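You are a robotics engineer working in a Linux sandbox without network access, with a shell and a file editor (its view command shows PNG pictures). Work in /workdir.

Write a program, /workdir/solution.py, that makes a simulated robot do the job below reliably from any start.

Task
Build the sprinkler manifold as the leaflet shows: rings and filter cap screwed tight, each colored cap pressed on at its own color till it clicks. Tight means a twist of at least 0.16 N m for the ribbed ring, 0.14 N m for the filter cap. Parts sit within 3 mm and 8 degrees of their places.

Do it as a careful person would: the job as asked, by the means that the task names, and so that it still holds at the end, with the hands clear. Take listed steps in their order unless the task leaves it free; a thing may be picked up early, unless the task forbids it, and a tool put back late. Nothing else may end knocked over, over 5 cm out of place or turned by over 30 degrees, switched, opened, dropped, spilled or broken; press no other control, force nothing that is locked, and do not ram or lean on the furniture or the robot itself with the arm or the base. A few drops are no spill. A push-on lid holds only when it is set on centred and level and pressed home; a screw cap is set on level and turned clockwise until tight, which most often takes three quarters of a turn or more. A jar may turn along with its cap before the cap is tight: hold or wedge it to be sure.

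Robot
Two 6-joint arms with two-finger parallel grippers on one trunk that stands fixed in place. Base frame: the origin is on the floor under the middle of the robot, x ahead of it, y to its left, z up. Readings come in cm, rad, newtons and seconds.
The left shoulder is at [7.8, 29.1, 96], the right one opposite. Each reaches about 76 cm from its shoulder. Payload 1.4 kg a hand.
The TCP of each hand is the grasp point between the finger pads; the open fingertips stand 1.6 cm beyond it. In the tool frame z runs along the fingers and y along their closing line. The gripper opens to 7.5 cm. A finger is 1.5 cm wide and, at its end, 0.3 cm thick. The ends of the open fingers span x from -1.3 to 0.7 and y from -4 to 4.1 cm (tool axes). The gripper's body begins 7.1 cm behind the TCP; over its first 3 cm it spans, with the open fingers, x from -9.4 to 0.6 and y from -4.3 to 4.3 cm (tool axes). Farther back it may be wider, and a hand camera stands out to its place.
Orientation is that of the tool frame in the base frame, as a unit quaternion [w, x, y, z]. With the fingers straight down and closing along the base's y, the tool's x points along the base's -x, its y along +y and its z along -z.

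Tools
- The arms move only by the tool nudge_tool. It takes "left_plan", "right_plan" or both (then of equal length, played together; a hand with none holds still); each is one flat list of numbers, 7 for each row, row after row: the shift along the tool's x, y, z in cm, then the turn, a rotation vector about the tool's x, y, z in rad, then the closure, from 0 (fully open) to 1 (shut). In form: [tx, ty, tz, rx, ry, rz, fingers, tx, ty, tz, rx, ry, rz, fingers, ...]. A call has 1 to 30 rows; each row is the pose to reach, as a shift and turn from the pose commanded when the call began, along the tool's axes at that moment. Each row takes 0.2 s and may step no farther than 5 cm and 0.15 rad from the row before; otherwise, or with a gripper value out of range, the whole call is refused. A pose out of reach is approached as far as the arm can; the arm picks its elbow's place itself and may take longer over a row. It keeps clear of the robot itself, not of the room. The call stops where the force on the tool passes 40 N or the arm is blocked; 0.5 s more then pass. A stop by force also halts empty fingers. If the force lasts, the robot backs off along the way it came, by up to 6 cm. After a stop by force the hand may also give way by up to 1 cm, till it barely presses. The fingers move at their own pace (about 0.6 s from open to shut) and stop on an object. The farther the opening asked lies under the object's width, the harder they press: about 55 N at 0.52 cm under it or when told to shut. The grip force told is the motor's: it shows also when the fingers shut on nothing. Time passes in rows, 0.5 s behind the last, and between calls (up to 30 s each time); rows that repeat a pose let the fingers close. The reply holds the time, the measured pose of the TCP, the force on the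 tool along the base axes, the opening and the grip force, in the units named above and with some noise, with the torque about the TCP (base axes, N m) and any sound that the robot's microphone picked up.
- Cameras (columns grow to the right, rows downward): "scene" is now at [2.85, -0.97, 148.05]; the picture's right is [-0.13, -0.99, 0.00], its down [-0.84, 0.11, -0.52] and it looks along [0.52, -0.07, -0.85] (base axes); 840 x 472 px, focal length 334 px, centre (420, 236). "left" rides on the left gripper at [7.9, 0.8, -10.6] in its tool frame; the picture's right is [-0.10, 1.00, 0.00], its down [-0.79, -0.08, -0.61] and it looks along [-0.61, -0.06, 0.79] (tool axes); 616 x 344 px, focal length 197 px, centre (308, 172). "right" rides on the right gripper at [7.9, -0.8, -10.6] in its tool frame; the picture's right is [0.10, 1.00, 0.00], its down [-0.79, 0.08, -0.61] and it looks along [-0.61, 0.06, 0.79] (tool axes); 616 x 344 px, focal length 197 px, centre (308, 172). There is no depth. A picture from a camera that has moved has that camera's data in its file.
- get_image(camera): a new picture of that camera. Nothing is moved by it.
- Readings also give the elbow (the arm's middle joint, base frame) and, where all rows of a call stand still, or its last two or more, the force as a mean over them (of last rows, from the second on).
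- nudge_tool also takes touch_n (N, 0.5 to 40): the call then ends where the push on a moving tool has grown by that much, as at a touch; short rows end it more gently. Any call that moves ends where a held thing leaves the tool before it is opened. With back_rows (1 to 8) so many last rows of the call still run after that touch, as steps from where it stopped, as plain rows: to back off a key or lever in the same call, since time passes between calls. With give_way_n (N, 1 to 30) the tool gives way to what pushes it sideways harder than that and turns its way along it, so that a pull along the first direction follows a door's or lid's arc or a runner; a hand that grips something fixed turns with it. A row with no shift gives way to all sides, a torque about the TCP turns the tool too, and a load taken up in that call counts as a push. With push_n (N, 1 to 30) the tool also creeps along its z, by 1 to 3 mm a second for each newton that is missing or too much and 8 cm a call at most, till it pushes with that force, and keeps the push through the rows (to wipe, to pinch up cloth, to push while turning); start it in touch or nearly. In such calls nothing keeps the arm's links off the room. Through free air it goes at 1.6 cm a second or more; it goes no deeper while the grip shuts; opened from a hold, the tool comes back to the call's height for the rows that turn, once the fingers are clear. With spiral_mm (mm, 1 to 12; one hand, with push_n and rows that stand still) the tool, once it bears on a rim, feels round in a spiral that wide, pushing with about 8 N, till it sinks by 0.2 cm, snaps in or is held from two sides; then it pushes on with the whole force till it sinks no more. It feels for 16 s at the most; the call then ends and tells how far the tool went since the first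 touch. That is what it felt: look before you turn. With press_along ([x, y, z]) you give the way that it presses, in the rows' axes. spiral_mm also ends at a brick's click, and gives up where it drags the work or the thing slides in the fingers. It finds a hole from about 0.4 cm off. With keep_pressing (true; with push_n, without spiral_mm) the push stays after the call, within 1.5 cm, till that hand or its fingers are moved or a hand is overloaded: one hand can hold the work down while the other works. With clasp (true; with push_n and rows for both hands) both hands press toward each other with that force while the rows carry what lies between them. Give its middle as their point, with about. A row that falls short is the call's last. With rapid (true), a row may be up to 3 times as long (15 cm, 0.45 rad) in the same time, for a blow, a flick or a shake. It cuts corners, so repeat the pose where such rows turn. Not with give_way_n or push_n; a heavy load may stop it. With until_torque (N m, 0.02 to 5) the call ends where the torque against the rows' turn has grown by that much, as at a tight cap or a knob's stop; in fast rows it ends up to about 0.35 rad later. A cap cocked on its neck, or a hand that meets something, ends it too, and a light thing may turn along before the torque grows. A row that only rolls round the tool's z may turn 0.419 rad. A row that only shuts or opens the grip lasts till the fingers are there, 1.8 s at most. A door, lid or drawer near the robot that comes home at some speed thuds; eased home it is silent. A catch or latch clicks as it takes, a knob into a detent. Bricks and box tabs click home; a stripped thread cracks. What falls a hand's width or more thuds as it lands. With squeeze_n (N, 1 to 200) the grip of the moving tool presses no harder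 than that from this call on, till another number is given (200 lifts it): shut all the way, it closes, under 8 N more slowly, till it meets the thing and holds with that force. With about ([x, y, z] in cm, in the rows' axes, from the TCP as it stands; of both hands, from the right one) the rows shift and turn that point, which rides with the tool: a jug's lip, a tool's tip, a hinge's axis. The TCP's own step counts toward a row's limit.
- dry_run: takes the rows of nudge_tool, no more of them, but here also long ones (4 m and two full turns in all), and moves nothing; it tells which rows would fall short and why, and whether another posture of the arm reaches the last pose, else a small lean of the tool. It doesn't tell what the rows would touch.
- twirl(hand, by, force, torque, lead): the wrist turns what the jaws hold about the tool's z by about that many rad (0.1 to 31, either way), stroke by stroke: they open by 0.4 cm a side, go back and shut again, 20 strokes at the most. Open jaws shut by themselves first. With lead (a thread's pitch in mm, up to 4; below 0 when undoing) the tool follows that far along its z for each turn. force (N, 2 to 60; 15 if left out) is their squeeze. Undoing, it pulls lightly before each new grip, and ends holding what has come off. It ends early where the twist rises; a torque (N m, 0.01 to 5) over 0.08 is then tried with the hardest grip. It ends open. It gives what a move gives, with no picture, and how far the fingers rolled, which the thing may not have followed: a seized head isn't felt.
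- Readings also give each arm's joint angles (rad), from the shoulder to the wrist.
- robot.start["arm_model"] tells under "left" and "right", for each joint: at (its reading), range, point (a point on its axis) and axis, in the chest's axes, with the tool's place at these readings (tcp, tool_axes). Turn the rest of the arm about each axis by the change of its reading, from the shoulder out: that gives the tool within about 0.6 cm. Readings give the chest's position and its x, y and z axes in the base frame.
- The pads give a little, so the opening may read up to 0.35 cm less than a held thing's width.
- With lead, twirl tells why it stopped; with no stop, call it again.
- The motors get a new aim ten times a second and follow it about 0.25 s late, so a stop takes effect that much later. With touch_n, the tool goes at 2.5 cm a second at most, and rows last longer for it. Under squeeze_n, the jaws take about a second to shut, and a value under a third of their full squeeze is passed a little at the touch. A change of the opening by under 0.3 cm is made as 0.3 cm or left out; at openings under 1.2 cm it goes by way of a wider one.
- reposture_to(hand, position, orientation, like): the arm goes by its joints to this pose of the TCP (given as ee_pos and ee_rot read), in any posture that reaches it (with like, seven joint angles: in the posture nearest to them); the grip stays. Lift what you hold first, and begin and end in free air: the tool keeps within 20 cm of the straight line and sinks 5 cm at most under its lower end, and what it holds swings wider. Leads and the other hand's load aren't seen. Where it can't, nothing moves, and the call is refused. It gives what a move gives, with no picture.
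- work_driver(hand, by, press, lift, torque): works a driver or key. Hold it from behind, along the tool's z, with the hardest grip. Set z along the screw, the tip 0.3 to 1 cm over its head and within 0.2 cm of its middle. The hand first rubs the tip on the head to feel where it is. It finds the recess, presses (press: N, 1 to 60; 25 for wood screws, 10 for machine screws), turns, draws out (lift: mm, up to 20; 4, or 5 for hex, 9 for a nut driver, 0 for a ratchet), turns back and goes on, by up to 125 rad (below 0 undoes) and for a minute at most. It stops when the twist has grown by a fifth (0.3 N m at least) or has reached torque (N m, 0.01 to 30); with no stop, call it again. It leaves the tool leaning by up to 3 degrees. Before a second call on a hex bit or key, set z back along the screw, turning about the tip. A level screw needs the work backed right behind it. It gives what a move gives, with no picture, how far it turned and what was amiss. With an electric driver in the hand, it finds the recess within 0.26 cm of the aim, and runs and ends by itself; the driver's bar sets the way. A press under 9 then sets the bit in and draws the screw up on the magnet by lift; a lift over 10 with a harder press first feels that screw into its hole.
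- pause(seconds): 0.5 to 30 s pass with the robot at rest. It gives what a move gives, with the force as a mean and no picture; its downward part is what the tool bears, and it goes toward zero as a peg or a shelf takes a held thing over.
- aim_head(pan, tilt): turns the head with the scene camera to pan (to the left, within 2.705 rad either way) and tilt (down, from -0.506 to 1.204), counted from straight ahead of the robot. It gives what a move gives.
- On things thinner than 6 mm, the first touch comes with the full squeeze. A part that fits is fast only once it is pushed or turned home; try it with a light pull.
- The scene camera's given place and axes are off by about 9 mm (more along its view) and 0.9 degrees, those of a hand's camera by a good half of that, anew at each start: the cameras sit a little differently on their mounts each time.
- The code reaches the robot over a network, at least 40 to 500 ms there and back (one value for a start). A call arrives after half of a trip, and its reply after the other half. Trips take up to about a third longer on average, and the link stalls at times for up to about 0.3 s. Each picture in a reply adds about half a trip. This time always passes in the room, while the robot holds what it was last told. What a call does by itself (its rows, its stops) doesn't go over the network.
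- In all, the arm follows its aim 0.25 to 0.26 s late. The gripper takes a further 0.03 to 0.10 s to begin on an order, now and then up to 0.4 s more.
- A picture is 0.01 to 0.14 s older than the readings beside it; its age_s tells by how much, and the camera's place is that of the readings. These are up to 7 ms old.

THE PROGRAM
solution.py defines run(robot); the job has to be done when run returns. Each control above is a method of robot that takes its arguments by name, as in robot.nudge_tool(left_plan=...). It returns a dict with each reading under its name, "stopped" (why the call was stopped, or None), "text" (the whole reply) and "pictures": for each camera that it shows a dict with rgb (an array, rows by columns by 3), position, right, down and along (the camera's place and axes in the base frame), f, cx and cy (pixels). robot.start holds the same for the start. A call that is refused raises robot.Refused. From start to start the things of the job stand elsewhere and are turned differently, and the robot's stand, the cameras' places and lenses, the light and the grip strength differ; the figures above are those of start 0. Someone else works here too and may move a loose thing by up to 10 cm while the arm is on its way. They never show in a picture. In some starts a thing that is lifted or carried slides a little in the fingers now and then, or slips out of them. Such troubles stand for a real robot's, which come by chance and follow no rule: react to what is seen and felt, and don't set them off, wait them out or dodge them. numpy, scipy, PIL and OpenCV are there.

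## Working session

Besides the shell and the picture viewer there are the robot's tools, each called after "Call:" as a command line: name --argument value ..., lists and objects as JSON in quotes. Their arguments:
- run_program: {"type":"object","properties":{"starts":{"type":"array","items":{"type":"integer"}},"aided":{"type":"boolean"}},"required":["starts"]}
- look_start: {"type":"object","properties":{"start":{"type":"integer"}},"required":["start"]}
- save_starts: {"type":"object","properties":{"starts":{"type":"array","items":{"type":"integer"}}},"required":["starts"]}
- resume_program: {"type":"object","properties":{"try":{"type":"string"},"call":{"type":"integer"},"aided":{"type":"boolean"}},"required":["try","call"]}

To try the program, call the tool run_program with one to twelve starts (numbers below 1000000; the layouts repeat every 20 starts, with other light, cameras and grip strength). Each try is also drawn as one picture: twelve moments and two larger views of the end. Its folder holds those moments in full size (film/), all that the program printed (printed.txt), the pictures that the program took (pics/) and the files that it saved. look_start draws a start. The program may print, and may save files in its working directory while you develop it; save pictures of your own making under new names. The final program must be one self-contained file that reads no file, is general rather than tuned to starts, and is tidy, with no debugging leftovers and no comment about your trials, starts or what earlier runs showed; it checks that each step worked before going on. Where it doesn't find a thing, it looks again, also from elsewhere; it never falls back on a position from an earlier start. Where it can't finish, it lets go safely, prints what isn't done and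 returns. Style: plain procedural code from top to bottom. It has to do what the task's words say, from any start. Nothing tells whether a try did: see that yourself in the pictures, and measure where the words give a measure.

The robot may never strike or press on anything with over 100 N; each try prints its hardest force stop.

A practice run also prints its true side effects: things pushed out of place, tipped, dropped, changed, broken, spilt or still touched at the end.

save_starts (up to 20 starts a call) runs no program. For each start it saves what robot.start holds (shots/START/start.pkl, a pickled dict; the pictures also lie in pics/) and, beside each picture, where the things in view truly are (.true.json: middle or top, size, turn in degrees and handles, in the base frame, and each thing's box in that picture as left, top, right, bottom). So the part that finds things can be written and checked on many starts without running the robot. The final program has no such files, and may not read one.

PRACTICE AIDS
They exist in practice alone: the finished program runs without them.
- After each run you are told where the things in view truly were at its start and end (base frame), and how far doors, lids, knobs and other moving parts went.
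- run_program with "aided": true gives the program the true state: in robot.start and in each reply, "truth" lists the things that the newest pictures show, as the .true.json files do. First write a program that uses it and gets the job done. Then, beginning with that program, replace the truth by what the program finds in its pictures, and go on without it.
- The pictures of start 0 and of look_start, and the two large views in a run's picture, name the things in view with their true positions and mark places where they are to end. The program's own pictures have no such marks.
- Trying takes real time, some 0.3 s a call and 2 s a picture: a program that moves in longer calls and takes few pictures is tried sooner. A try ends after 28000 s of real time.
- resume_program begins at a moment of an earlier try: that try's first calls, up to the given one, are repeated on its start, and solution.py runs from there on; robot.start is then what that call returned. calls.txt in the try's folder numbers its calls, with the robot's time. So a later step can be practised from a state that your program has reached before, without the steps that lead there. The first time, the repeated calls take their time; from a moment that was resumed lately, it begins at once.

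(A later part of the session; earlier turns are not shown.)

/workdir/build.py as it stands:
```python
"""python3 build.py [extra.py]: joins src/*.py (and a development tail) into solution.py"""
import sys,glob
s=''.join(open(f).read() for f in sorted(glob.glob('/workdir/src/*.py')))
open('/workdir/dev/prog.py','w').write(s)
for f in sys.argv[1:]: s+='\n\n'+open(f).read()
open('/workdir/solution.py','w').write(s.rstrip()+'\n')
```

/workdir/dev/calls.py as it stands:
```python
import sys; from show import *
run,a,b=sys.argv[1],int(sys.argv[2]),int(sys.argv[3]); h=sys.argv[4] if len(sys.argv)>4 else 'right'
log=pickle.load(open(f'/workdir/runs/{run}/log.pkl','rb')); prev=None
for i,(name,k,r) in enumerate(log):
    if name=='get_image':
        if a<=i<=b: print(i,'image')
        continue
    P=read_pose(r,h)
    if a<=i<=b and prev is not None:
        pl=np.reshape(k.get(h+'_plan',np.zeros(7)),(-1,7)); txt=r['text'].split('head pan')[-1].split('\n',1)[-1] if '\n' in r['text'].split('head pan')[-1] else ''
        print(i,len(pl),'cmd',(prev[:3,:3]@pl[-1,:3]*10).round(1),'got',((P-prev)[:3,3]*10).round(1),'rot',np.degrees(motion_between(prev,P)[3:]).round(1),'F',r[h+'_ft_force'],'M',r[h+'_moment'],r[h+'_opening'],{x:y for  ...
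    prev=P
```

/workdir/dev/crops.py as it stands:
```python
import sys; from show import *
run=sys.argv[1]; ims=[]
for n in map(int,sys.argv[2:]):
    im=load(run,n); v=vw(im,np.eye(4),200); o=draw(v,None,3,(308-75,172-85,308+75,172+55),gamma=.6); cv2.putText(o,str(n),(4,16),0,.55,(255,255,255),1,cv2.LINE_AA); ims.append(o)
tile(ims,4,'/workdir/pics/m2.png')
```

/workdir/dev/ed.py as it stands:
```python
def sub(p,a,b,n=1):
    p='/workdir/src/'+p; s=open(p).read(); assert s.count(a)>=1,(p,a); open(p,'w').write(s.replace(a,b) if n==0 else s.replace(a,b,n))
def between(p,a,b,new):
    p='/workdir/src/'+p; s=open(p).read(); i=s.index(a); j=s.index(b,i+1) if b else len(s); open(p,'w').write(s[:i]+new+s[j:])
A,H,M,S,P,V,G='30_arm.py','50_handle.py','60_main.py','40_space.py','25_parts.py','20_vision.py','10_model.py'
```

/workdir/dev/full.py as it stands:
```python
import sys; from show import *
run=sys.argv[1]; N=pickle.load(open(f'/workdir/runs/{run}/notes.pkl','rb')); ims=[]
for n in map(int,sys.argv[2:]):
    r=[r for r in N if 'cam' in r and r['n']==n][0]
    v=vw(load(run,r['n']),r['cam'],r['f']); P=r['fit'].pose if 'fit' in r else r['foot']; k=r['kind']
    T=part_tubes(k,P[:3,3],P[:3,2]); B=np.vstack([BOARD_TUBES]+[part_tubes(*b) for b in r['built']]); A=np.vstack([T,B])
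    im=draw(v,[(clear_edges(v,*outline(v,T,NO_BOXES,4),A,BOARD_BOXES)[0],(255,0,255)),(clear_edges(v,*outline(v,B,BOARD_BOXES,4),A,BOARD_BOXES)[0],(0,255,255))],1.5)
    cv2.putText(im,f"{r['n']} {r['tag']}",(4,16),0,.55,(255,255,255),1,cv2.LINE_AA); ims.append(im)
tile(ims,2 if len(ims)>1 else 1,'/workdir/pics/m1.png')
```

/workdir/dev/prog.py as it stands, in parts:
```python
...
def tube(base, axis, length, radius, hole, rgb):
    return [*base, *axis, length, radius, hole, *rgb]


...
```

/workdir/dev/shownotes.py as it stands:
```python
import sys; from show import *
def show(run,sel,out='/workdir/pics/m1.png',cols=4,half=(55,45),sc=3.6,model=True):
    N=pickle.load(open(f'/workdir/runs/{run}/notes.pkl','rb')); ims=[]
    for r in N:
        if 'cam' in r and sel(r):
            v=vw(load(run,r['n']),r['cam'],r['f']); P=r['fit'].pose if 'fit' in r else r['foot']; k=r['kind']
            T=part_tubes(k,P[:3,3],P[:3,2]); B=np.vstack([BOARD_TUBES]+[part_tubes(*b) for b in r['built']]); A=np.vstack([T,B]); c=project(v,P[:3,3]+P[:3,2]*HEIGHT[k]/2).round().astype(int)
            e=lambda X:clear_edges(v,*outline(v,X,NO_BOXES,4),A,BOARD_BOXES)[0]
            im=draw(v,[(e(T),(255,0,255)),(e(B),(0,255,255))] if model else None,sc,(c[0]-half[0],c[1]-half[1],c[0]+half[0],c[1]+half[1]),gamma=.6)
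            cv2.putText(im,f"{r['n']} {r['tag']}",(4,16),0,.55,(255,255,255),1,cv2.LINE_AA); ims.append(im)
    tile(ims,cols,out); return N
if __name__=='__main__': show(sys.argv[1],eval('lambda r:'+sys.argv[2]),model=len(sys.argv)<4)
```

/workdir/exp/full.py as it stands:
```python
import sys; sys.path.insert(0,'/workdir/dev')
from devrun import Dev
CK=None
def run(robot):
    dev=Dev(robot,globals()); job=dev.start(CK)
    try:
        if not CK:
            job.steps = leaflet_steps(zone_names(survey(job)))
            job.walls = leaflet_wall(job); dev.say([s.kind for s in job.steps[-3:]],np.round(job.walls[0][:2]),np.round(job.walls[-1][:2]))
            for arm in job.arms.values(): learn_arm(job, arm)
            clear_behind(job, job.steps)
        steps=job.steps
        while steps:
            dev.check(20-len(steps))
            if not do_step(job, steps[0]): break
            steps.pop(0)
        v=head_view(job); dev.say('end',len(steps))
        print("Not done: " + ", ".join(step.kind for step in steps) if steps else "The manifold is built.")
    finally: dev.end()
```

Call:
run_program --starts '[2,4,7,8,15,16,18,19]' --aided true

```text
start 2: the program crashed; ended at 380 s after 218 calls; force stops 0; side effects: none; picture: runs/028_start2/film.png
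truly, at the start (base frame, cm): valve diaphragm middle [40.6, -3.2, 74.8], turned -132.0 degrees; valve spring middle [49.5, 14.4, 74.8], turned 177.0 degrees; valve bonnet middle [47.3, 41.6, 75.3], turned -176.0 degrees; solenoid coil middle [49.9, -45.6, 75.5], turned 178.0 degrees; valve diaphragm middle [69.1, 22.4, 74.8], turned -139.0 degrees; valve spring middle [48.3, 20.7, 74.8], turned -114.0 degrees; valve bonnet middle [56.6, 35.8, 75.3], turned -112.0 degrees; solenoid coil middle [58.2, -45.0, 75.5], turned -78.0 degrees; valve diaphragm middle [57.3, 15.6, 74.8], turned -119.0 degrees; valve spring middle [73.3, -24.6, 74.8], turned 145.0 degrees; valve bonnet middle [44.9, 30.2, 75.3], turned 15.0 degrees; solenoid coil middle [75.2, -47.1, 75.5], turned -22.0 degrees; filter screen middle [69.0, 15.1, 76.8], turned 3.0 degrees; ribbed ring middle [43.1, -37.9, 74.7], turned -109.0 degrees; red zone cap middle [43.9, -26.5, 74.7], turned -12.0 degrees; ribbed ring middle [57.3, -36.9, 74.7], turned -91.0 degrees
truly, at the end (base frame, cm): valve spring middle [49.5, 14.4, 74.8], turned 177.0 degrees; valve bonnet middle [47.3, 41.6, 75.3], turned -176.0 degrees; solenoid coil middle [49.9, -45.6, 75.5], turned 178.0 degrees; valve diaphragm middle [58.9, -22.4, 80.0], turned 150.0 degrees; valve spring middle [48.3, 20.7, 74.8], turned -114.0 degrees; valve bonnet middle [56.6, 35.8, 75.3], turned -112.0 degrees; solenoid coil middle [58.2, -45.0, 75.5], turned -78.0 degrees; valve diaphragm middle [59.0, -13.6, 80.0], turned -171.0 degrees; valve spring middle [73.3, -24.6, 74.8], turned 145.0 degrees; valve bonnet middle [44.9, 30.2, 75.3], turned 15.0 degrees; solenoid coil middle [75.2, -47.1, 75.5], turned -22.0 degrees; filter screen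 middle [59.1, 4.0, 79.0], turned -10.0 degrees; ribbed ring middle [43.1, -37.9, 74.7], turned -109.0 degrees; red zone cap middle [43.9, -26.5, 74.7], turned -12.0 degrees; ribbed ring middle [57.3, -36.9, 74.7], turned -91.0 degrees; blue zone cap middle [37.9, -21.4, 74.7], turned -3.0 degrees
wall 273 cpu 19 t 379.5
Traceback (most recent call last):
  File "solution.py", line 1587, in run
    if not do_step(job, steps[0]): break
           ~~~~~~~^^^^^^^^^^^^^^^
  File "solution.py", line 1550, in do_step
    arm = fetch(job, step)
  File "solution.py", line 1504, in fetch
    elif take(job, arm, part, grip):
         ~~~~^^^^^^^^^^^^^^^^^^^^^^
  File "solution.py", line 1454, in take
    if pick(job, arm, part, grip):
       ~~~~^^^^^^^^^^^^^^^^^^^^^^
  File "solution.py", line 1023, in pick
    if not approach(job, arm, part, grip):
           ~~~~~~~~^^^^^^^^^^^^^^^^^^^^^^
  File "solution.py", line 1004, in approach
    fit = fit_part(job, view, kind, pose_of(part.at), prior, (7, 4, 3, 2, 2))
  File "solution.py", line 919, in fit_part
    view = mask_tubes(silhouettes(view, pose[:3, 3]), job.walls) if outlined else view
           ~~~~~~~~~~^^^^^^^^^^^^^^^^^^^^^^^^^^^^^^^^^^^^^^^^^^^
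  File "solution.py", line 379, in mask_tubes
    return mask_hulls(view, [np.vstack([rim(t[:3], t[3:6], t[7]), rim(t[:3] + t[3:6] * t[6], t[3:6], t[7])]) for t in tubes], width)
                                        ~~~^^^^^^^^^^^^^^^^^^^^^
  File "solution.py", line 388, in rim
    e1 = unit(cross(axis, np.array([0.6, 0.7, 0.1])))
              ~~~~~^^^^^^^^^^^^^^^^^^^^^^^^^^^^^^^^^
  File "solution.py", line 116, in cross
    return a[..., [1, 2, 0]] * b[..., [2, 0, 1]] - a[..., [2, 0, 1]] * b[..., [1, 2, 0]]
           ~^^^^^^^^^^^^^^^^
TypeError: list indices must be integers or slices, not tuple

start 4: the program crashed; ended at 238 s after 160 calls; force stops 0; side effects: none; picture: runs/028_start4/film.png
truly, at the start (base frame, cm): valve diaphragm middle [39.3, 8.5, 74.8], turned 76.0 degrees; valve spring middle [47.7, -4.9, 74.8], turned 128.0 degrees; valve bonnet middle [40.4, -1.5, 75.3], turned -106.0 degrees; solenoid coil middle [38.9, -44.1, 75.5], turned 8.0 degrees; valve diaphragm middle [47.1, 6.2, 74.8], turned 47.0 degrees; valve spring middle [67.8, -7.3, 74.8], turned 94.0 degrees; valve bonnet middle [36.9, -19.6, 75.3], turned -83.0 degrees; solenoid coil middle [60.2, -71.4, 75.5], turned -30.0 degrees; valve diaphragm middle [54.4, 8.8, 74.8], turned -175.0 degrees; valve spring middle [44.9, -49.7, 74.8], turned -174.0 degrees; valve bonnet middle [60.0, 16.5, 75.3], turned -37.0 degrees; solenoid coil middle [67.1, -50.3, 75.5], turned -118.0 degrees; filter screen middle [36.6, -8.4, 76.8], turned -101.0 degrees; ribbed ring middle [40.4, -55.4, 74.7], turned 80.0 degrees; red zone cap middle [36.2, -27.7, 74.7], turned -23.0 degrees; ribbed ring middle [50.2, -60.8, 74.7], turned -144.0 degrees
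truly, at the end (base frame, cm): valve spring middle [47.7, -4.9, 74.8], turned 128.0 degrees; valve bonnet middle [40.4, -1.5, 75.3], turned -106.0 degrees; solenoid coil middle [38.9, -44.1, 75.5], turned 8.0 degrees; valve spring middle [67.8, -7.3, 74.8], turned 94.0 degrees; valve bonnet middle [36.9, -19.6, 75.3], turned -83.0 degrees; solenoid coil middle [60.2, -71.4, 75.5], turned -30.0 degrees; valve spring middle [44.9, -49.7, 74.8], turned -174.0 degrees; valve bonnet middle [60.0, 16.5, 75.3], turned -37.0 degrees; solenoid coil middle [67.1, -50.3, 75.5], turned -118.0 degrees; filter screen middle [54.0, -16.0, 79.0], turned -118.0 degrees; ribbed ring middle [40.4, -55.4, 74.7], turned 80.0 degrees; red zone cap middle [36.2, -27.7, 74.7], turned -23.0 degrees; ribbed ring middle [50.2, -60.8, 74.7], turned -144.0 degrees; blue zone cap middle [34.0, -50.5, 74.7], turned 28.0 degrees; ribbed ring middle [58.9, -59.9, 74.7], turned -94.0 degrees; yellow zone cap middle [36.3, -35.1, 74.7], turned 20.0 degrees
wall 188 cpu 17 t 237.9
Traceback (most recent call last):
  File "solution.py", line 1587, in run
    if not do_step(job, steps[0]): break
           ~~~~~~~^^^^^^^^^^^^^^^
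  File "solution.py", line 1550, in do_step
    arm = fetch(job, step)
  File "solution.py", line 1504, in fetch
    elif take(job, arm, part, grip):
         ~~~~^^^^^^^^^^^^^^^^^^^^^^
  File "solution.py", line 1454, in take
    if pick(job, arm, part, grip):
       ~~~~^^^^^^^^^^^^^^^^^^^^^^
  File "solution.py", line 1023, in pick
    if not approach(job, arm, part, grip):
           ~~~~~~~~^^^^^^^^^^^^^^^^^^^^^^
  File "solution.py", line 1004, in approach
    fit = fit_part(job, view, kind, pose_of(part.at), prior, (7, 4, 3, 2, 2))
  File "solution.py", line 919, in fit_part
    view = mask_tubes(silhouettes(view, pose[:3, 3]), job.walls) if outlined else view
           ~~~~~~~~~~^^^^^^^^^^^^^^^^^^^^^^^^^^^^^^^^^^^^^^^^^^^
  File "solution.py", line 379, in mask_tubes
    return mask_hulls(view, [np.vstack([rim(t[:3], t[3:6], t[7]), rim(t[:3] + t[3:6] * t[6], t[3:6], t[7])]) for t in tubes], width)
                                        ~~~^^^^^^^^^^^^^^^^^^^^^
  File "solution.py", line 388, in rim
    e1 = unit(cross(axis, np.array([0.6, 0.7, 0.1])))
              ~~~~~^^^^^^^^^^^^^^^^^^^^^^^^^^^^^^^^^
  File "solution.py", line 116, in cross
    return a[..., [1, 2, 0]] * b[..., [2, 0, 1]] - a[..., [2, 0, 1]] * b[..., [1, 2, 0]]
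           ~^^^^^^^^^^^^^^^^
TypeError: list indices must be integers or slices, not tuple

start 7: the program crashed; ended at 295 s after 187 calls; force stops 0; side effects: none; picture: runs/028_start7/film.png
truly, at the start (base frame, cm): valve diaphragm middle [34.6, -25.5, 74.8], turned 84.0 degrees; valve spring middle [65.6, -18.7, 74.8], turned 25.0 degrees; valve bonnet middle [58.3, 21.2, 75.3], turned 111.0 degrees; solenoid coil middle [42.9, -50.6, 75.5], turned 71.0 degrees; valve diaphragm middle [56.7, 12.5, 74.8], turned 100.0 degrees; valve spring middle [41.7, 2.4, 74.8], turned -98.0 degrees; valve bonnet middle [63.2, 5.5, 75.3], turned 152.0 degrees; solenoid coil middle [57.6, -63.0, 75.5], turned -128.0 degrees; valve diaphragm middle [35.4, -1.2, 74.8], turned 98.0 degrees; valve spring middle [48.2, -55.0, 74.8], turned 174.0 degrees; valve bonnet middle [42.4, 10.4, 75.3], turned -64.0 degrees; solenoid coil middle [53.8, -54.5, 75.5], turned -172.0 degrees; filter screen middle [35.6, -12.2, 76.8], turned 89.0 degrees; ribbed ring middle [42.0, -42.4, 74.7], turned -82.0 degrees; red zone cap middle [37.6, -36.1, 74.7], turned -27.0 degrees; ribbed ring middle [55.7, -45.0, 74.7], turned -179.0 degrees
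truly, at the end (base frame, cm): valve bonnet middle [58.3, 21.2, 75.3], turned 111.0 degrees; solenoid coil middle [42.9, -50.6, 75.5], turned 71.0 degrees; valve diaphragm middle [53.9, -32.5, 80.0], turned 26.0 degrees; valve spring middle [41.7, 2.4, 74.8], turned -98.0 degrees; valve bonnet middle [63.2, 5.5, 75.3], turned 152.0 degrees; solenoid coil middle [57.6, -63.0, 75.5], turned -128.0 degrees; valve diaphragm middle [53.9, -15.0, 80.0], turned 70.0 degrees; valve spring middle [48.2, -55.0, 74.8], turned 174.0 degrees; valve bonnet middle [42.4, 10.4, 75.3], turned -64.0 degrees; solenoid coil middle [53.8, -54.5, 75.5], turned -172.0 degrees; filter screen middle [54.1, -6.1, 79.0], turned 81.0 degrees; ribbed ring middle [42.0, -42.4, 74.7], turned -82.0 degrees; red zone cap middle [37.6, -36.1, 74.7], turned -27.0 degrees; ribbed ring middle [55.7, -45.0, 74.7], turned -179.0 degrees; blue zone cap middle [34.3, -31.8, 74.7], turned 68.0 degrees; ribbed ring middle [66.2, -43.6, 74.7], turned -32.0 degrees
wall 228 cpu 18 t 294.6
Traceback (most recent call last):
  File "solution.py", line 1587, in run
    if not do_step(job, steps[0]): break
           ~~~~~~~^^^^^^^^^^^^^^^
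  File "solution.py", line 1550, in do_step
    arm = fetch(job, step)
  File "solution.py", line 1504, in fetch
    elif take(job, arm, part, grip):
         ~~~~^^^^^^^^^^^^^^^^^^^^^^
  File "solution.py", line 1454, in take
    if pick(job, arm, part, grip):
       ~~~~^^^^^^^^^^^^^^^^^^^^^^
  File "solution.py", line 1023, in pick
    if not approach(job, arm, part, grip):
           ~~~~~~~~^^^^^^^^^^^^^^^^^^^^^^
  File "solution.py", line 1004, in approach
    fit = fit_part(job, view, kind, pose_of(part.at), prior, (7, 4, 3, 2, 2))
  File "solution.py", line 919, in fit_part
    view = mask_tubes(silhouettes(view, pose[:3, 3]), job.walls) if outlined else view
           ~~~~~~~~~~^^^^^^^^^^^^^^^^^^^^^^^^^^^^^^^^^^^^^^^^^^^
  File "solution.py", line 379, in mask_tubes
    return mask_hulls(view, [np.vstack([rim(t[:3], t[3:6], t[7]), rim(t[:3] + t[3:6] * t[6], t[3:6], t[7])]) for t in tubes], width)
                                        ~~~^^^^^^^^^^^^^^^^^^^^^
  File "solution.py", line 388, in rim
    e1 = unit(cross(axis, np.array([0.6, 0.7, 0.1])))
              ~~~~~^^^^^^^^^^^^^^^^^^^^^^^^^^^^^^^^^
  File "solution.py", line 116, in cross
    return a[..., [1, 2, 0]] * b[..., [2, 0, 1]] - a[..., [2, 0, 1]] * b[..., [1, 2, 0]]
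           ~^^^^^^^^^^^^^^^^
TypeError: list indices must be integers or slices, not tuple

start 8: the program crashed; ended at 760 s after 438 calls; force stops 0; side effects: none; picture: runs/028_start8/film.png
truly, at the start (base frame, cm): valve diaphragm middle [30.3, 10.3, 74.8], turned 147.0 degrees; valve spring middle [32.5, 0.6, 74.8], turned -28.0 degrees; valve bonnet middle [51.0, 4.7, 75.3], turned 119.0 degrees; solenoid coil middle [29.4, -53.5, 75.5], turned 142.0 degrees; valve diaphragm middle [65.8, 8.4, 74.8], turned 154.0 degrees; valve spring middle [60.6, -21.6, 74.8], turned 73.0 degrees; valve bonnet middle [63.6, -4.9, 75.3], turned 6.0 degrees; solenoid coil middle [32.6, -59.6, 75.5], turned 168.0 degrees; valve diaphragm middle [45.1, 24.0, 74.8], turned 60.0 degrees; valve spring middle [33.7, -7.6, 74.8], turned 96.0 degrees; valve bonnet middle [31.3, 27.0, 75.3], turned -35.0 degrees; solenoid coil middle [66.0, -47.8, 75.5], turned 26.0 degrees; filter screen middle [56.2, 26.6, 76.8], turned 85.0 degrees; ribbed ring middle [38.2, -45.5, 74.7], turned -108.0 degrees; red zone cap middle [34.3, -34.1, 74.7], turned -175.0 degrees; ribbed ring middle [52.2, -44.7, 74.7], turned 85.0 degrees
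truly, at the end (base frame, cm): valve diaphragm middle [49.1, -15.0, 80.0], turned 108.0 degrees; valve spring middle [32.5, 0.6, 74.8], turned -28.0 degrees; valve bonnet middle [51.0, 4.7, 75.3], turned 119.0 degrees; solenoid coil middle [29.4, -53.5, 75.5], turned 142.0 degrees; valve diaphragm middle [49.0, -32.4, 80.0], turned 30.0 degrees; valve bonnet middle [63.6, -4.9, 75.3], turned 6.0 degrees; solenoid coil middle [32.6, -59.6, 75.5], turned 168.0 degrees; valve spring middle [33.7, -7.6, 74.8], turned 96.0 degrees; valve bonnet middle [31.3, 27.0, 75.3], turned -35.0 degrees; solenoid coil middle [66.0, -47.8, 75.5], turned 26.0 degrees; filter screen middle [49.0, -6.0, 79.0], turned 39.0 degrees; ribbed ring middle [38.2, -45.5, 74.7], turned -108.0 degrees; ribbed ring middle [43.9, -55.6, 74.7], turned -65.0 degrees; filter cap middle [52.7, 17.8, 75.5], turned 74.0 degrees
wall 611 cpu 33 t 759.4
Traceback (most recent call last):
  File "solution.py", line 1587, in run
    if not do_step(job, steps[0]): break
           ~~~~~~~^^^^^^^^^^^^^^^
  File "solution.py", line 1550, in do_step
    arm = fetch(job, step)
  File "solution.py", line 1504, in fetch
    elif take(job, arm, part, grip):
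         ~~~~^^^^^^^^^^^^^^^^^^^^^^
  File "solution.py", line 1454, in take
    if pick(job, arm, part, grip):
       ~~~~^^^^^^^^^^^^^^^^^^^^^^
  File "solution.py", line 1023, in pick
    if not approach(job, arm, part, grip):
           ~~~~~~~~^^^^^^^^^^^^^^^^^^^^^^
  File "solution.py", line 1004, in approach
    fit = fit_part(job, view, kind, pose_of(part.at), prior, (7, 4, 3, 2, 2))
  File "solution.py", line 919, in fit_part
    view = mask_tubes(silhouettes(view, pose[:3, 3]), job.walls) if outlined else view
           ~~~~~~~~~~^^^^^^^^^^^^^^^^^^^^^^^^^^^^^^^^^^^^^^^^^^^
  File "solution.py", line 379, in mask_tubes
    return mask_hulls(view, [np.vstack([rim(t[:3], t[3:6], t[7]), rim(t[:3] + t[3:6] * t[6], t[3:6], t[7])]) for t in tubes], width)
                                        ~~~^^^^^^^^^^^^^^^^^^^^^
  File "solution.py", line 388, in rim
    e1 = unit(cross(axis, np.array([0.6, 0.7, 0.1])))
              ~~~~~^^^^^^^^^^^^^^^^^^^^^^^^^^^^^^^^^
  File "solution.py", line 116, in cross
    return a[..., [1, 2, 0]] * b[..., [2, 0, 1]] - a[..., [2, 0, 1]] * b[..., [1, 2, 0]]
           ~^^^^^^^^^^^^^^^^
TypeError: list indices must be integers or slices, not tuple

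start 15: the program crashed; ended at 390 s after 200 calls; force stops 1, the hardest at 40 N; side effects: none; picture: runs/028_start15/film.png
truly, at the start (base frame, cm): valve diaphragm middle [32.8, -5.3, 74.8], turned -25.0 degrees; valve spring middle [44.3, 0.1, 74.8], turned -130.0 degrees; valve bonnet middle [33.6, 15.7, 75.3], turned 106.0 degrees; solenoid coil middle [26.1, -64.8, 75.5], turned -79.0 degrees; valve diaphragm middle [27.1, -24.7, 74.8], turned -127.0 degrees; valve spring middle [29.1, 0.9, 74.8], turned -116.0 degrees; valve bonnet middle [50.9, 4.3, 75.3], turned 102.0 degrees; solenoid coil middle [34.4, -62.9, 75.5], turned -99.0 degrees; valve diaphragm middle [56.9, 12.9, 74.8], turned 154.0 degrees; valve spring middle [25.1, -46.9, 74.8], turned -109.0 degrees; valve bonnet middle [26.1, -17.9, 75.3], turned -93.0 degrees; solenoid coil middle [31.9, -73.3, 75.5], turned -128.0 degrees; filter screen middle [53.6, -6.8, 76.8], turned -135.0 degrees; ribbed ring middle [26.4, -57.0, 74.7], turned 68.0 degrees; red zone cap middle [36.8, -52.5, 74.7], turned -96.0 degrees; ribbed ring middle [45.8, -55.9, 74.7], turned -97.0 degrees
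truly, at the end (base frame, cm): valve diaphragm middle [44.0, -25.0, 80.0], turned -67.0 degrees; valve spring middle [44.3, 0.1, 74.8], turned -130.0 degrees; valve bonnet middle [33.6, 15.7, 75.3], turned 106.0 degrees; solenoid coil middle [26.1, -64.8, 75.5], turned -79.0 degrees; valve diaphragm middle [44.0, -33.8, 80.0], turned 178.0 degrees; valve spring middle [29.1, 0.9, 74.8], turned -116.0 degrees; valve bonnet middle [50.9, 4.3, 75.3], turned 102.0 degrees; solenoid coil middle [34.4, -62.9, 75.5], turned -99.0 degrees; valve diaphragm middle [43.9, -42.4, 80.0], turned 74.0 degrees; valve spring middle [25.1, -46.9, 74.8], turned -109.0 degrees; valve bonnet middle [26.1, -17.9, 75.3], turned -93.0 degrees; solenoid coil middle [31.9, -73.3, 75.5], turned -128.0 degrees; filter screen middle [43.9, -16.0, 79.0], turned -141.0 degrees; ribbed ring middle [26.4, -57.0, 74.7], turned 68.0 degrees; red zone cap middle [36.8, -52.5, 74.7], turned -96.0 degrees; ribbed ring middle [45.8, -55.9, 74.7], turned -97.0 degrees
wall 293 cpu 23 t 389.0
Traceback (most recent call last):
  File "solution.py", line 1587, in run
    if not do_step(job, steps[0]): break
           ~~~~~~~^^^^^^^^^^^^^^^
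  File "solution.py", line 1550, in do_step
    arm = fetch(job, step)
  File "solution.py", line 1504, in fetch
    elif take(job, arm, part, grip):
         ~~~~^^^^^^^^^^^^^^^^^^^^^^
  File "solution.py", line 1454, in take
    if pick(job, arm, part, grip):
       ~~~~^^^^^^^^^^^^^^^^^^^^^^
  File "solution.py", line 1023, in pick
    if not approach(job, arm, part, grip):
           ~~~~~~~~^^^^^^^^^^^^^^^^^^^^^^
  File "solution.py", line 1004, in approach
    fit = fit_part(job, view, kind, pose_of(part.at), prior, (7, 4, 3, 2, 2))
  File "solution.py", line 919, in fit_part
    view = mask_tubes(silhouettes(view, pose[:3, 3]), job.walls) if outlined else view
           ~~~~~~~~~~^^^^^^^^^^^^^^^^^^^^^^^^^^^^^^^^^^^^^^^^^^^
  File "solution.py", line 379, in mask_tubes
    return mask_hulls(view, [np.vstack([rim(t[:3], t[3:6], t[7]), rim(t[:3] + t[3:6] * t[6], t[3:6], t[7])]) for t in tubes], width)
                                        ~~~^^^^^^^^^^^^^^^^^^^^^
  File "solution.py", line 388, in rim
    e1 = unit(cross(axis, np.array([0.6, 0.7, 0.1])))
              ~~~~~^^^^^^^^^^^^^^^^^^^^^^^^^^^^^^^^^
  File "solution.py", line 116, in cross
    return a[..., [1, 2, 0]] * b[..., [2, 0, 1]] - a[..., [2, 0, 1]] * b[..., [1, 2, 0]]
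           ~^^^^^^^^^^^^^^^^
TypeError: list indices must be integers or slices, not tuple

start 16: the program ran to its end; ended at 439 s after 213 calls; force stops 0; side effects: none; picture: runs/028_start16/film.png
truly, at the start (base frame, cm): valve diaphragm middle [70.4, -0.3, 74.8], turned 74.0 degrees; valve spring middle [71.9, -24.9, 74.8], turned -78.0 degrees; valve bonnet middle [71.8, 19.1, 75.3], turned 99.0 degrees; solenoid coil middle [36.8, -30.4, 75.5], turned -83.0 degrees; valve diaphragm middle [70.5, 6.8, 74.8], turned 5.0 degrees; valve spring middle [41.3, -43.5, 74.8], turned 159.0 degrees; valve bonnet middle [56.5, 9.0, 75.3], turned -112.0 degrees; solenoid coil middle [35.3, -52.2, 75.5], turned 55.0 degrees; valve diaphragm middle [40.0, 24.3, 74.8], turned -75.0 degrees; valve spring middle [36.9, -35.6, 74.8], turned 99.0 degrees; valve bonnet middle [41.0, -0.4, 75.3], turned 10.0 degrees; solenoid coil middle [57.1, -51.3, 75.5], turned 168.0 degrees; filter screen middle [34.7, 7.7, 76.8], turned 65.0 degrees; ribbed ring middle [41.5, -49.5, 74.7], turned -90.0 degrees; red zone cap middle [32.1, -35.8, 74.7], turned -141.0 degrees; ribbed ring middle [50.0, -49.4, 74.7], turned 134.0 degrees
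truly, at the end (base frame, cm): valve diaphragm middle [66.6, -2.0, 74.8], turned 74.0 degrees; valve spring middle [71.9, -24.9, 74.8], turned -78.0 degrees; valve bonnet middle [71.8, 19.1, 75.3], turned 99.0 degrees; solenoid coil middle [36.8, -30.4, 75.5], turned -83.0 degrees; valve diaphragm middle [54.0, -28.6, 80.0], turned -94.0 degrees; valve spring middle [41.3, -43.5, 74.8], turned 159.0 degrees; valve bonnet middle [56.5, 9.0, 75.3], turned -112.0 degrees; solenoid coil middle [35.3, -52.2, 75.5], turned 55.0 degrees; valve diaphragm middle [53.9, -20.0, 80.0], turned -128.0 degrees; valve spring middle [36.9, -35.6, 74.8], turned 99.0 degrees; valve bonnet middle [41.0, -0.4, 75.3], turned 10.0 degrees; solenoid coil middle [57.1, -51.3, 75.5], turned 168.0 degrees; filter screen middle [54.0, -11.0, 79.0], turned 36.0 degrees; ribbed ring middle [41.5, -49.5, 74.7], turned -90.0 degrees; red zone cap middle [32.1, -35.8, 74.7], turned -141.0 degrees; ribbed ring middle [50.0, -49.4, 74.7], turned 134.0 degrees
Not done: diaphragm, spring, spring, spring, bonnet, bonnet, bonnet, filter cap, ring, ring, ring, coil, coil, coil, red cap, blue cap, yellow cap
wall 342 cpu 28 t 431.9

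start 18: the program ran to its end; ended at 304 s after 150 calls; force stops 0; side effects: none; picture: runs/028_start18/film.png
truly, at the start (base frame, cm): valve diaphragm middle [31.9, 6.4, 74.8], turned -83.0 degrees; valve spring middle [59.6, 0.2, 74.8], turned 98.0 degrees; valve bonnet middle [49.8, 18.7, 75.3], turned 76.0 degrees; solenoid coil middle [68.6, -37.4, 75.5], turned 73.0 degrees; valve diaphragm middle [56.9, 16.0, 74.8], turned -93.0 degrees; valve spring middle [36.3, -0.9, 74.8], turned 46.0 degrees; valve bonnet middle [46.7, 9.9, 75.3], turned 175.0 degrees; solenoid coil middle [37.1, -22.9, 75.5], turned 53.0 degrees; valve diaphragm middle [37.8, 14.6, 74.8], turned -133.0 degrees; valve spring middle [36.0, -5.8, 74.8], turned 180.0 degrees; valve bonnet middle [41.7, 21.5, 75.3], turned 104.0 degrees; solenoid coil middle [32.7, -47.5, 75.5], turned 137.0 degrees; filter screen middle [56.1, 24.0, 76.8], turned -91.0 degrees; ribbed ring middle [42.1, -49.7, 74.7], turned -106.0 degrees; red zone cap middle [38.9, -32.8, 74.7], turned -103.0 degrees; ribbed ring middle [57.2, -46.9, 74.7], turned -105.0 degrees
truly, at the end (base frame, cm): valve diaphragm middle [31.9, 6.4, 74.8], turned -83.0 degrees; valve spring middle [59.6, 0.2, 74.8], turned 98.0 degrees; valve bonnet middle [49.8, 18.7, 75.3], turned 76.0 degrees; solenoid coil middle [68.6, -37.4, 75.5], turned 73.0 degrees; valve diaphragm middle [56.9, 16.0, 74.8], turned -93.0 degrees; valve spring middle [36.3, -0.9, 74.8], turned 46.0 degrees; valve bonnet middle [46.7, 9.9, 75.3], turned 175.0 degrees; solenoid coil middle [37.1, -22.9, 75.5], turned 53.0 degrees; valve diaphragm middle [37.8, 14.6, 74.8], turned -133.0 degrees; valve spring middle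 [36.0, -5.8, 74.8], turned 180.0 degrees; valve bonnet middle [41.7, 21.5, 75.3], turned 104.0 degrees; solenoid coil middle [32.7, -47.5, 75.5], turned 137.0 degrees; filter screen middle [46.5, 29.0, 75.3], turned -92.0 degrees; ribbed ring middle [42.1, -49.7, 74.7], turned -106.0 degrees; red zone cap middle [38.9, -32.8, 74.7], turned -103.0 degrees; ribbed ring middle [57.2, -46.9, 74.7], turned -105.0 degrees
Not done: screen, diaphragm, diaphragm, diaphragm, spring, spring, spring, bonnet, bonnet, bonnet, filter cap, ring, ring, ring, coil, coil, coil, red cap, blue cap, yellow cap
wall 232 cpu 22 t 304.2

start 19: the program crashed; ended at 322 s after 197 calls; force stops 0; side effects: none; picture: runs/028_start19/film.png
truly, at the start (base frame, cm): valve diaphragm middle [35.3, 10.2, 74.8], turned -23.0 degrees; valve spring middle [65.6, -13.7, 74.8], turned 18.0 degrees; valve bonnet middle [32.8, 17.6, 75.3], turned -99.0 degrees; solenoid coil middle [64.1, -32.5, 75.5], turned -101.0 degrees; valve diaphragm middle [53.0, 12.5, 74.8], turned 138.0 degrees; valve spring middle [39.0, -12.7, 74.8], turned 177.0 degrees; valve bonnet middle [62.0, 9.1, 75.3], turned 27.0 degrees; solenoid coil middle [35.5, -48.1, 75.5], turned -16.0 degrees; valve diaphragm middle [49.2, 23.7, 74.8], turned 109.0 degrees; valve spring middle [33.6, -27.4, 74.8], turned -123.0 degrees; valve bonnet middle [39.2, 29.3, 75.3], turned 87.0 degrees; solenoid coil middle [42.1, -54.9, 75.5], turned 114.0 degrees; filter screen middle [71.6, 8.5, 76.8], turned 96.0 degrees; ribbed ring middle [42.6, -40.3, 74.7], turned 94.0 degrees; red zone cap middle [38.3, -19.9, 74.7], turned 105.0 degrees; ribbed ring middle [51.1, -40.7, 74.7], turned 27.0 degrees
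truly, at the end (base frame, cm): valve diaphragm middle [53.9, -10.0, 80.0], turned -56.0 degrees; valve bonnet middle [32.8, 17.6, 75.3], turned -99.0 degrees; solenoid coil middle [64.1, -32.5, 75.5], turned -101.0 degrees; valve diaphragm middle [53.9, -18.7, 80.0], turned 112.0 degrees; valve spring middle [39.0, -12.7, 74.8], turned 177.0 degrees; valve bonnet middle [62.0, 9.1, 75.3], turned 27.0 degrees; solenoid coil middle [35.5, -48.1, 75.5], turned -16.0 degrees; valve diaphragm middle [53.9, -27.5, 80.0], turned 29.0 degrees; valve spring middle [33.6, -27.4, 74.8], turned -123.0 degrees; valve bonnet middle [39.2, 29.3, 75.3], turned 87.0 degrees; solenoid coil middle [42.1, -54.9, 75.5], turned 114.0 degrees; filter screen middle [54.1, -1.0, 79.0], turned 49.0 degrees; ribbed ring middle [42.6, -40.3, 74.7], turned 94.0 degrees; red zone cap middle [38.3, -19.9, 74.7], turned 105.0 degrees; ribbed ring middle [51.1, -40.7, 74.7], turned 27.0 degrees; blue zone cap middle [42.0, -45.8, 74.7], turned 6.0 degrees
wall 250 cpu 21 t 321.5
Traceback (most recent call last):
  File "solution.py", line 1587, in run
    if not do_step(job, steps[0]): break
           ~~~~~~~^^^^^^^^^^^^^^^
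  File "solution.py", line 1550, in do_step
    arm = fetch(job, step)
  File "solution.py", line 1504, in fetch
    elif take(job, arm, part, grip):
         ~~~~^^^^^^^^^^^^^^^^^^^^^^
  File "solution.py", line 1454, in take
    if pick(job, arm, part, grip):
       ~~~~^^^^^^^^^^^^^^^^^^^^^^
  File "solution.py", line 1023, in pick
    if not approach(job, arm, part, grip):
           ~~~~~~~~^^^^^^^^^^^^^^^^^^^^^^
  File "solution.py", line 1004, in approach
    fit = fit_part(job, view, kind, pose_of(part.at), prior, (7, 4, 3, 2, 2))
  File "solution.py", line 919, in fit_part
    view = mask_tubes(silhouettes(view, pose[:3, 3]), job.walls) if outlined else view
           ~~~~~~~~~~^^^^^^^^^^^^^^^^^^^^^^^^^^^^^^^^^^^^^^^^^^^
  File "solution.py", line 379, in mask_tubes
    return mask_hulls(view, [np.vstack([rim(t[:3], t[3:6], t[7]), rim(t[:3] + t[3:6] * t[6], t[3:6], t[7])]) for t in tubes], width)
                                        ~~~^^^^^^^^^^^^^^^^^^^^^
  File "solution.py", line 388, in rim
    e1 = unit(cross(axis, np.array([0.6, 0.7, 0.1])))
              ~~~~~^^^^^^^^^^^^^^^^^^^^^^^^^^^^^^^^^
  File "solution.py", line 116, in cross
    return a[..., [1, 2, 0]] * b[..., [2, 0, 1]] - a[..., [2, 0, 1]] * b[..., [1, 2, 0]]
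           ~^^^^^^^^^^^^^^^^
TypeError: list indices must be integers or slices, not tuple
```

```bash
cd /workdir/dev; python3 - <<'EOF'
from ed import *
sub(G,'    return [*base, *axis, length, radius, hole, *rgb]','    return np.array([*base, *axis, length, radius, hole, *rgb])')
EOF
cd ..; python3 build.py exp/full.py; cd dev; python3 summ.py 028_start{2,4,7,8,15,16,18,19} | cut -c1-420; grep -v "renew\|stock" ../runs/028_start18/notes.txt | cut -c1-150 | head -30
```

```text
## 028_start2
   Ll6 Lr6
   |0@30 TscrL0.75 . P0.79 |1@66 TdiaR0.55 . P0.9 |2@99 TdiaL0.25 down TdiaR0.4 . P0.87 |3@157 TdiaL0.65 down TdiaR0.35 . P0.9
   |4@216 TsprR0.65
## 028_start4
   Ll6 Lr6
   |0@31 TscrR0.3 . P0.8 |1@64 TdiaR0.2 . P0.72 |2@100 TdiaR0.35 @ . P0.7 |3@128 TdiaR0.65 @ . P0.74
   |4@157 TsprR0.2
## 028_start7
   Ll6 Lr6
   |0@30 TscrR0.5 . P0.82 |1@63 TdiaR0.35 . P0.9 |2@98 TdiaR0.3 . P0.89 |3@128 TdiaL0.3 down TdiaR0.3 . P0.86
   |4@185 TsprR0.35
## 028_start8
   Ll6 Lr6
   |0@30 TscrL0.5 ... REC down TscrL0.5 ... REC down TscrL0.5 ... REC down TscrR0.25 . P0.91 |1@275 TdiaR0.15 @ . P0.66 |2@306 TdiaL0.0 down TdiaR0.25 REC TdiaR0.1 . P0.6 |3@368 TdiaL0.7 down TdiaR0.15 . P0.55
   |4@436 TsprR0.15
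## 028_start15
   Ll6 Lr6
   |0@31 TscrR0.3 . P1.0 |1@65 TdiaR0.0 . P0.84 |2@96 TdiaR0.0 . P0.88 |3@126 TdiaL0.3 ! the force on the tool passed its limit at 40 N (t REC TdiaL0.35 down TdiaR0.05 . P0.96
   |4@198 TsprR0.0
## 028_start16
   Ll6 Lr6
   |0@30 TscrR0.3 .. P0.92 |1@76 TdiaL0.1 down TdiaR0.3 . P0.87 |2@135 RAKE TdiaL0.9 down TdiaR0.2 . P0.77 |3@201 RAKE 213 end 17
## 028_start18
   Ll6 Lr6
   |0@30 TscrL0.65 ... REC down 150 end 20
## 028_start19
   Ll6 Lr6
   |0@30 TscrL1.0 down TscrR0.45 . P0.86 |1@83 TdiaR0.3 . P0.91 |2@116 TdiaR0.7 . P0.85 |3@146 TdiaL0.0 down TdiaR0.2 . P0.9
   |4@195 TsprR0.3
5 ['red cap', 'blue cap', 'yellow cap'] [ 29. -15.] [18. 27.]
17 learned left 6 [ 0.7  1.1  0.2 -2.5  1.7  1.1] [73, 74, 68, 61, 66, 73]
30 learned right 6 [ 0.1  0.3  1.1 -1.7  0.9 -0.4] [33, 39, 77, 28, 29, 74]
30 == checkpoint 0 t 61.2
31 take screen left [ 3.91 42.88  0.  ] 0.65
33 table screen [ 3.34 43.71 -0.03] d [ 0.1  -0.01 -0.03] [ 0.  -0.1 -0. ] 225 0.79 T [56.1, 24.0] 0.0 0
36 table screen [ 3.24 43.63 -0.02] d [-0.1  -0.09 -0.02] [ 0.  -0.1 -0. ] 242 0.75 T [56.1, 24.0] 0.0 0
38 table screen [ 3.26 43.54 -0.  ] d [ 0.01 -0.09 -0.  ] [ 0.  -0.1 -0. ] 248 0.79 T [56.1, 24.0] 0.0 0
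41 held screen [ 3.27 43.63  1.95] d [-0.1   0.03  0.03] [-1.  -0.9 -0. ] 195 0.75 T [56.1, 24.0] 1.9 1
43 held screen [ 1.44 13.08  7.39] d [-0.01  0.02  0.  ] [-0.  0.  0.] 178 0.7 T [53.9, -6.3] 7.3 1
50 above [-0.01 -0.11  6.31] F [ 4. -3.  1.] tilt 0.63
56 seen [ 3.23 -2.68  5.79] F [-0. -0. 11.] tilt 0.79 T [55.9, -7.6] 5.6 24
59 held screen [ 4.32 11.15  7.01] d [-0.68  0.57  0.23] [0.6 0.2 0.1] 133 0.5 T [55.9, -7.5] 6.1 26
63 above [ 0.25 -0.18  6.6 ] F [ 3. -3.  3.] tilt 0.65
72 seen [ 1.05 -1.    5.98] F [-0.  1.  5.] tilt 0.84 T [53.8, -6.2] 5.8 36
75 held screen [ 2.06 12.69  6.79] d [-0.37  0.29  0.34] [0.4 0.  0.1] 128 0.49 T [53.6, -6.1] 6.3 37
76 above [-0.    0.03  6.35] F [-1. -0.  0.] tilt 0.64
82 seen [ 1.59 -1.42  4.08] F [ 0. -1.  6.] tilt 0.72 T [54.4, -6.5] 5.9 75
85 held screen [ 3.05 12.01  6.65] d [-0.06  0.06  0.12] [-1.6 -1.9 -0. ] 85 0.31 T [54.3, -6.4] 8.4 77
89 recover 2.35 True
92 held screen [-5.06 48.27  2.22] d [-0.12  0.    0.14] [ 0.2 -1.8  0. ] 82 0.29 T [46.5, 28.8] 4.3 80
102 down [-5.05 48.61 -1.22] F [ 0. -0.  1.] tilt 0.64
150 end 20
```

```bash
cd /workdir/dev; python3 calls.py 028_start18 43 60 left 100 | cut -c1-200; grep -v "renew\|stock\|table" ../runs/028_start8/notes.txt | cut -c1-130 | sed -n 5,22p; python3 shownotes.py 028_start18 "r['n']<60 and r['tag'] in ('held','seen')"; python3 crops.py 028_start18 43 46 56 59
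```

```text
43 image
44 3 cmd [-0.6  0.6 -9.6] got [ 0.9  0.6 -8.8] rot [0.1 0.1 0.2] F [-0.1, -0.2, 0.3] M [0.03, 0.02, -0.01] 2.38  
45 3 cmd [ 0.4  0.3 -0.6] got [-0.1  0.3 -1.9] rot [0. 0. 0.] F [1.0, -1.0, 0.6] M [0.02, 0.03, 0.02] 2.38  
46 image
47 3 cmd [0.3 0.8 0.8] got [2.  0.6 0.9] rot [-0.1 -0.2  0.1] F [-2.9, 1.1, -0.8] M [-0.01, 0.0, 0.01] 2.38  
48 3 cmd [-0.2  0.4 -0.1] got [0. 0. 0.] rot [0. 0. 0.] F [-2.9, 3.0, -0.1] M [-0.02, -0.03, 0.03] 2.38  
49 3 cmd [-0.1  0.1 -0. ] got [0.1 0.  0. ] rot [0. 0. 0.] F [-2.5, 1.9, -0.5] M [0.0, 0.02, 0.07] 2.38  
50 3 cmd [-0.1  0.  -0. ] got [-0.6  0.1 -0.9] rot [0. 0. 0.] F [2.9, -3.0, 0.7] M [0.03, 0.0, 0.01] 2.38  
51 3 cmd [ 0.  -0.  -2.1] got [ 0.   0.1 -0.4] rot [-0.1 -0.2  0. ] F [-0.3, 0.0, 0.9] M [0.01, -0.03, 0.0] 2.38  
52 3 cmd [ 0.  -0.  -2.1] got [ 0.4 -0.7 -0.3] rot [-0.2 -0.2 -0.2] F [0.2, -0.3, 1.2] M [-0.03, 0.04, -0.03] 2.38  
53 3 cmd [ 0.  -0.1 -2.1] got [ 1.2 -0.2 -0.7] rot [-0.1 -0.1  0.1] F [-2.5, 2.6, 3.1] M [-0.01, 0.03, 0.04] 2.38  
54 3 cmd [ 0.  -0.1 -2.1] got [ 0.5 -1.1 -0.5] rot [-0.3 -0.4 -0.1] F [-1.5, 0.9, 4.3] M [0.02, 0.04, -0.03] 2.38  
55 9 cmd [  0.8  -1.  -33.4] got [ 21.3 -16.4 -10.3] rot [-4.2 -5.6 -0.1] F [-1.3, -0.6, 11.1] M [0.04, 0.04, 0.03] 2.35 {'touch_n': 14} 
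56 image
57 8 cmd [ 18.7 -15.7  44.5] got [ 1.4 -0.3  9.9] rot [-0.   0.2 -0.1] F [-0.4, -0.7, -2.9] M [-0.01, -0.04, 0.03] 2.35  
58 1 cmd [0. 0. 0.] got [ 0.2 -0.2  0.2] rot [-0.  -0.1  0. ] F [0.4, -0.4, -0.7] M [-0.03, -0.01, 0.01] 2.35 {'hand': 'left', 'position': [56.269999999999996, -7.539999999999992, 86.19999999999999], 
59 image
60 5 cmd [-20.6  16.5  -5.2] got [-19.2  15.6  -2.9] rot [ 4.8  6.3 -0.2] F [-3.8, 2.2, 0.5] M [0.01, 0.0, -0.01] 2.35  
31 take screen left [ 9.18 45.94  0.  ] 0.5
41 held screen [ 7.96 46.26  1.83] d [-0.1   0.    0.02] [ 0.2  0.4 -0. ] 205 0.75 T [56.0, 26.6] 1.8 0
43 held screen [ 1.63 13.14  7.34] d [-0.05  0.09  0.03] [ 0.7  0.7 -0. ] 181 0.69 T [49.0, -6.3] 7.3 0
48 above [-0.03 -0.02  6.42] F [ 1. -1. -0.] tilt 0.52
57 seen [ 0.44 -0.27  6.21] F [-5.  4.  5.] tilt 0.59 T [49.3, -6.2] 6.1 5
60 held screen [ 2.04 13.04  6.47] d [ 0.03 -0.04 -0.03] [0.2 0.1 0. ] 186 0.71 T [49.3, -6.2] 6.4 4
61 above [ 0.02 -0.03  6.38] F [-1.  1. -0.] tilt 0.53
68 seen [ 0.41 -0.3   6.22] F [ 1. -2.  6.] tilt 0.56 T [49.3, -6.2] 6.1 4
71 held screen [ 1.98 13.19  6.68] d [-0.02  0.01  0.01] [ 0.   0.2 -0. ] 187 0.72 T [49.3, -6.0] 6.6 3
74 above [ 0.   -0.04  6.45] F [ 1. -1.  1.] tilt 0.53
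82 seen [ 0.84 -0.29  6.22] F [ 1. -1.  7.] tilt 0.55 T [49.8, -6.2] 6.2 3
85 held screen [ 2.48 13.01  6.79] d [ 0. -0.  0.] [ 0.   0.3 -0. ] 192 0.73 T [49.8, -6.2] 6.8 2
89 recover 2.4 True
92 held screen [ 1.2  53.03  2.21] d [ 0.09 -0.   -0.02] [-0.  -0.7  0. ] 229 0.85 T [49.2, 33.6] 2.3 2
97 down [ 0.92 53.   -0.13] F [-0. -0.  7.] tilt 0.52
101 take screen left [ 1.77 52.76  0.  ] 0.5
110 held screen [ 0.94 53.05  1.75] d [ 0.06  0.01 -0.07] [ 0.1  0.8 -0. ] 231 0.87 T [49.0, 33.5] 1.8 0
112 held screen [ 1.56 13.06  7.31] d [-0.05  0.05  0.02] [ 0.8  0.4 -0. ] 197 0.75 T [49.0, -6.3] 7.3 1
```

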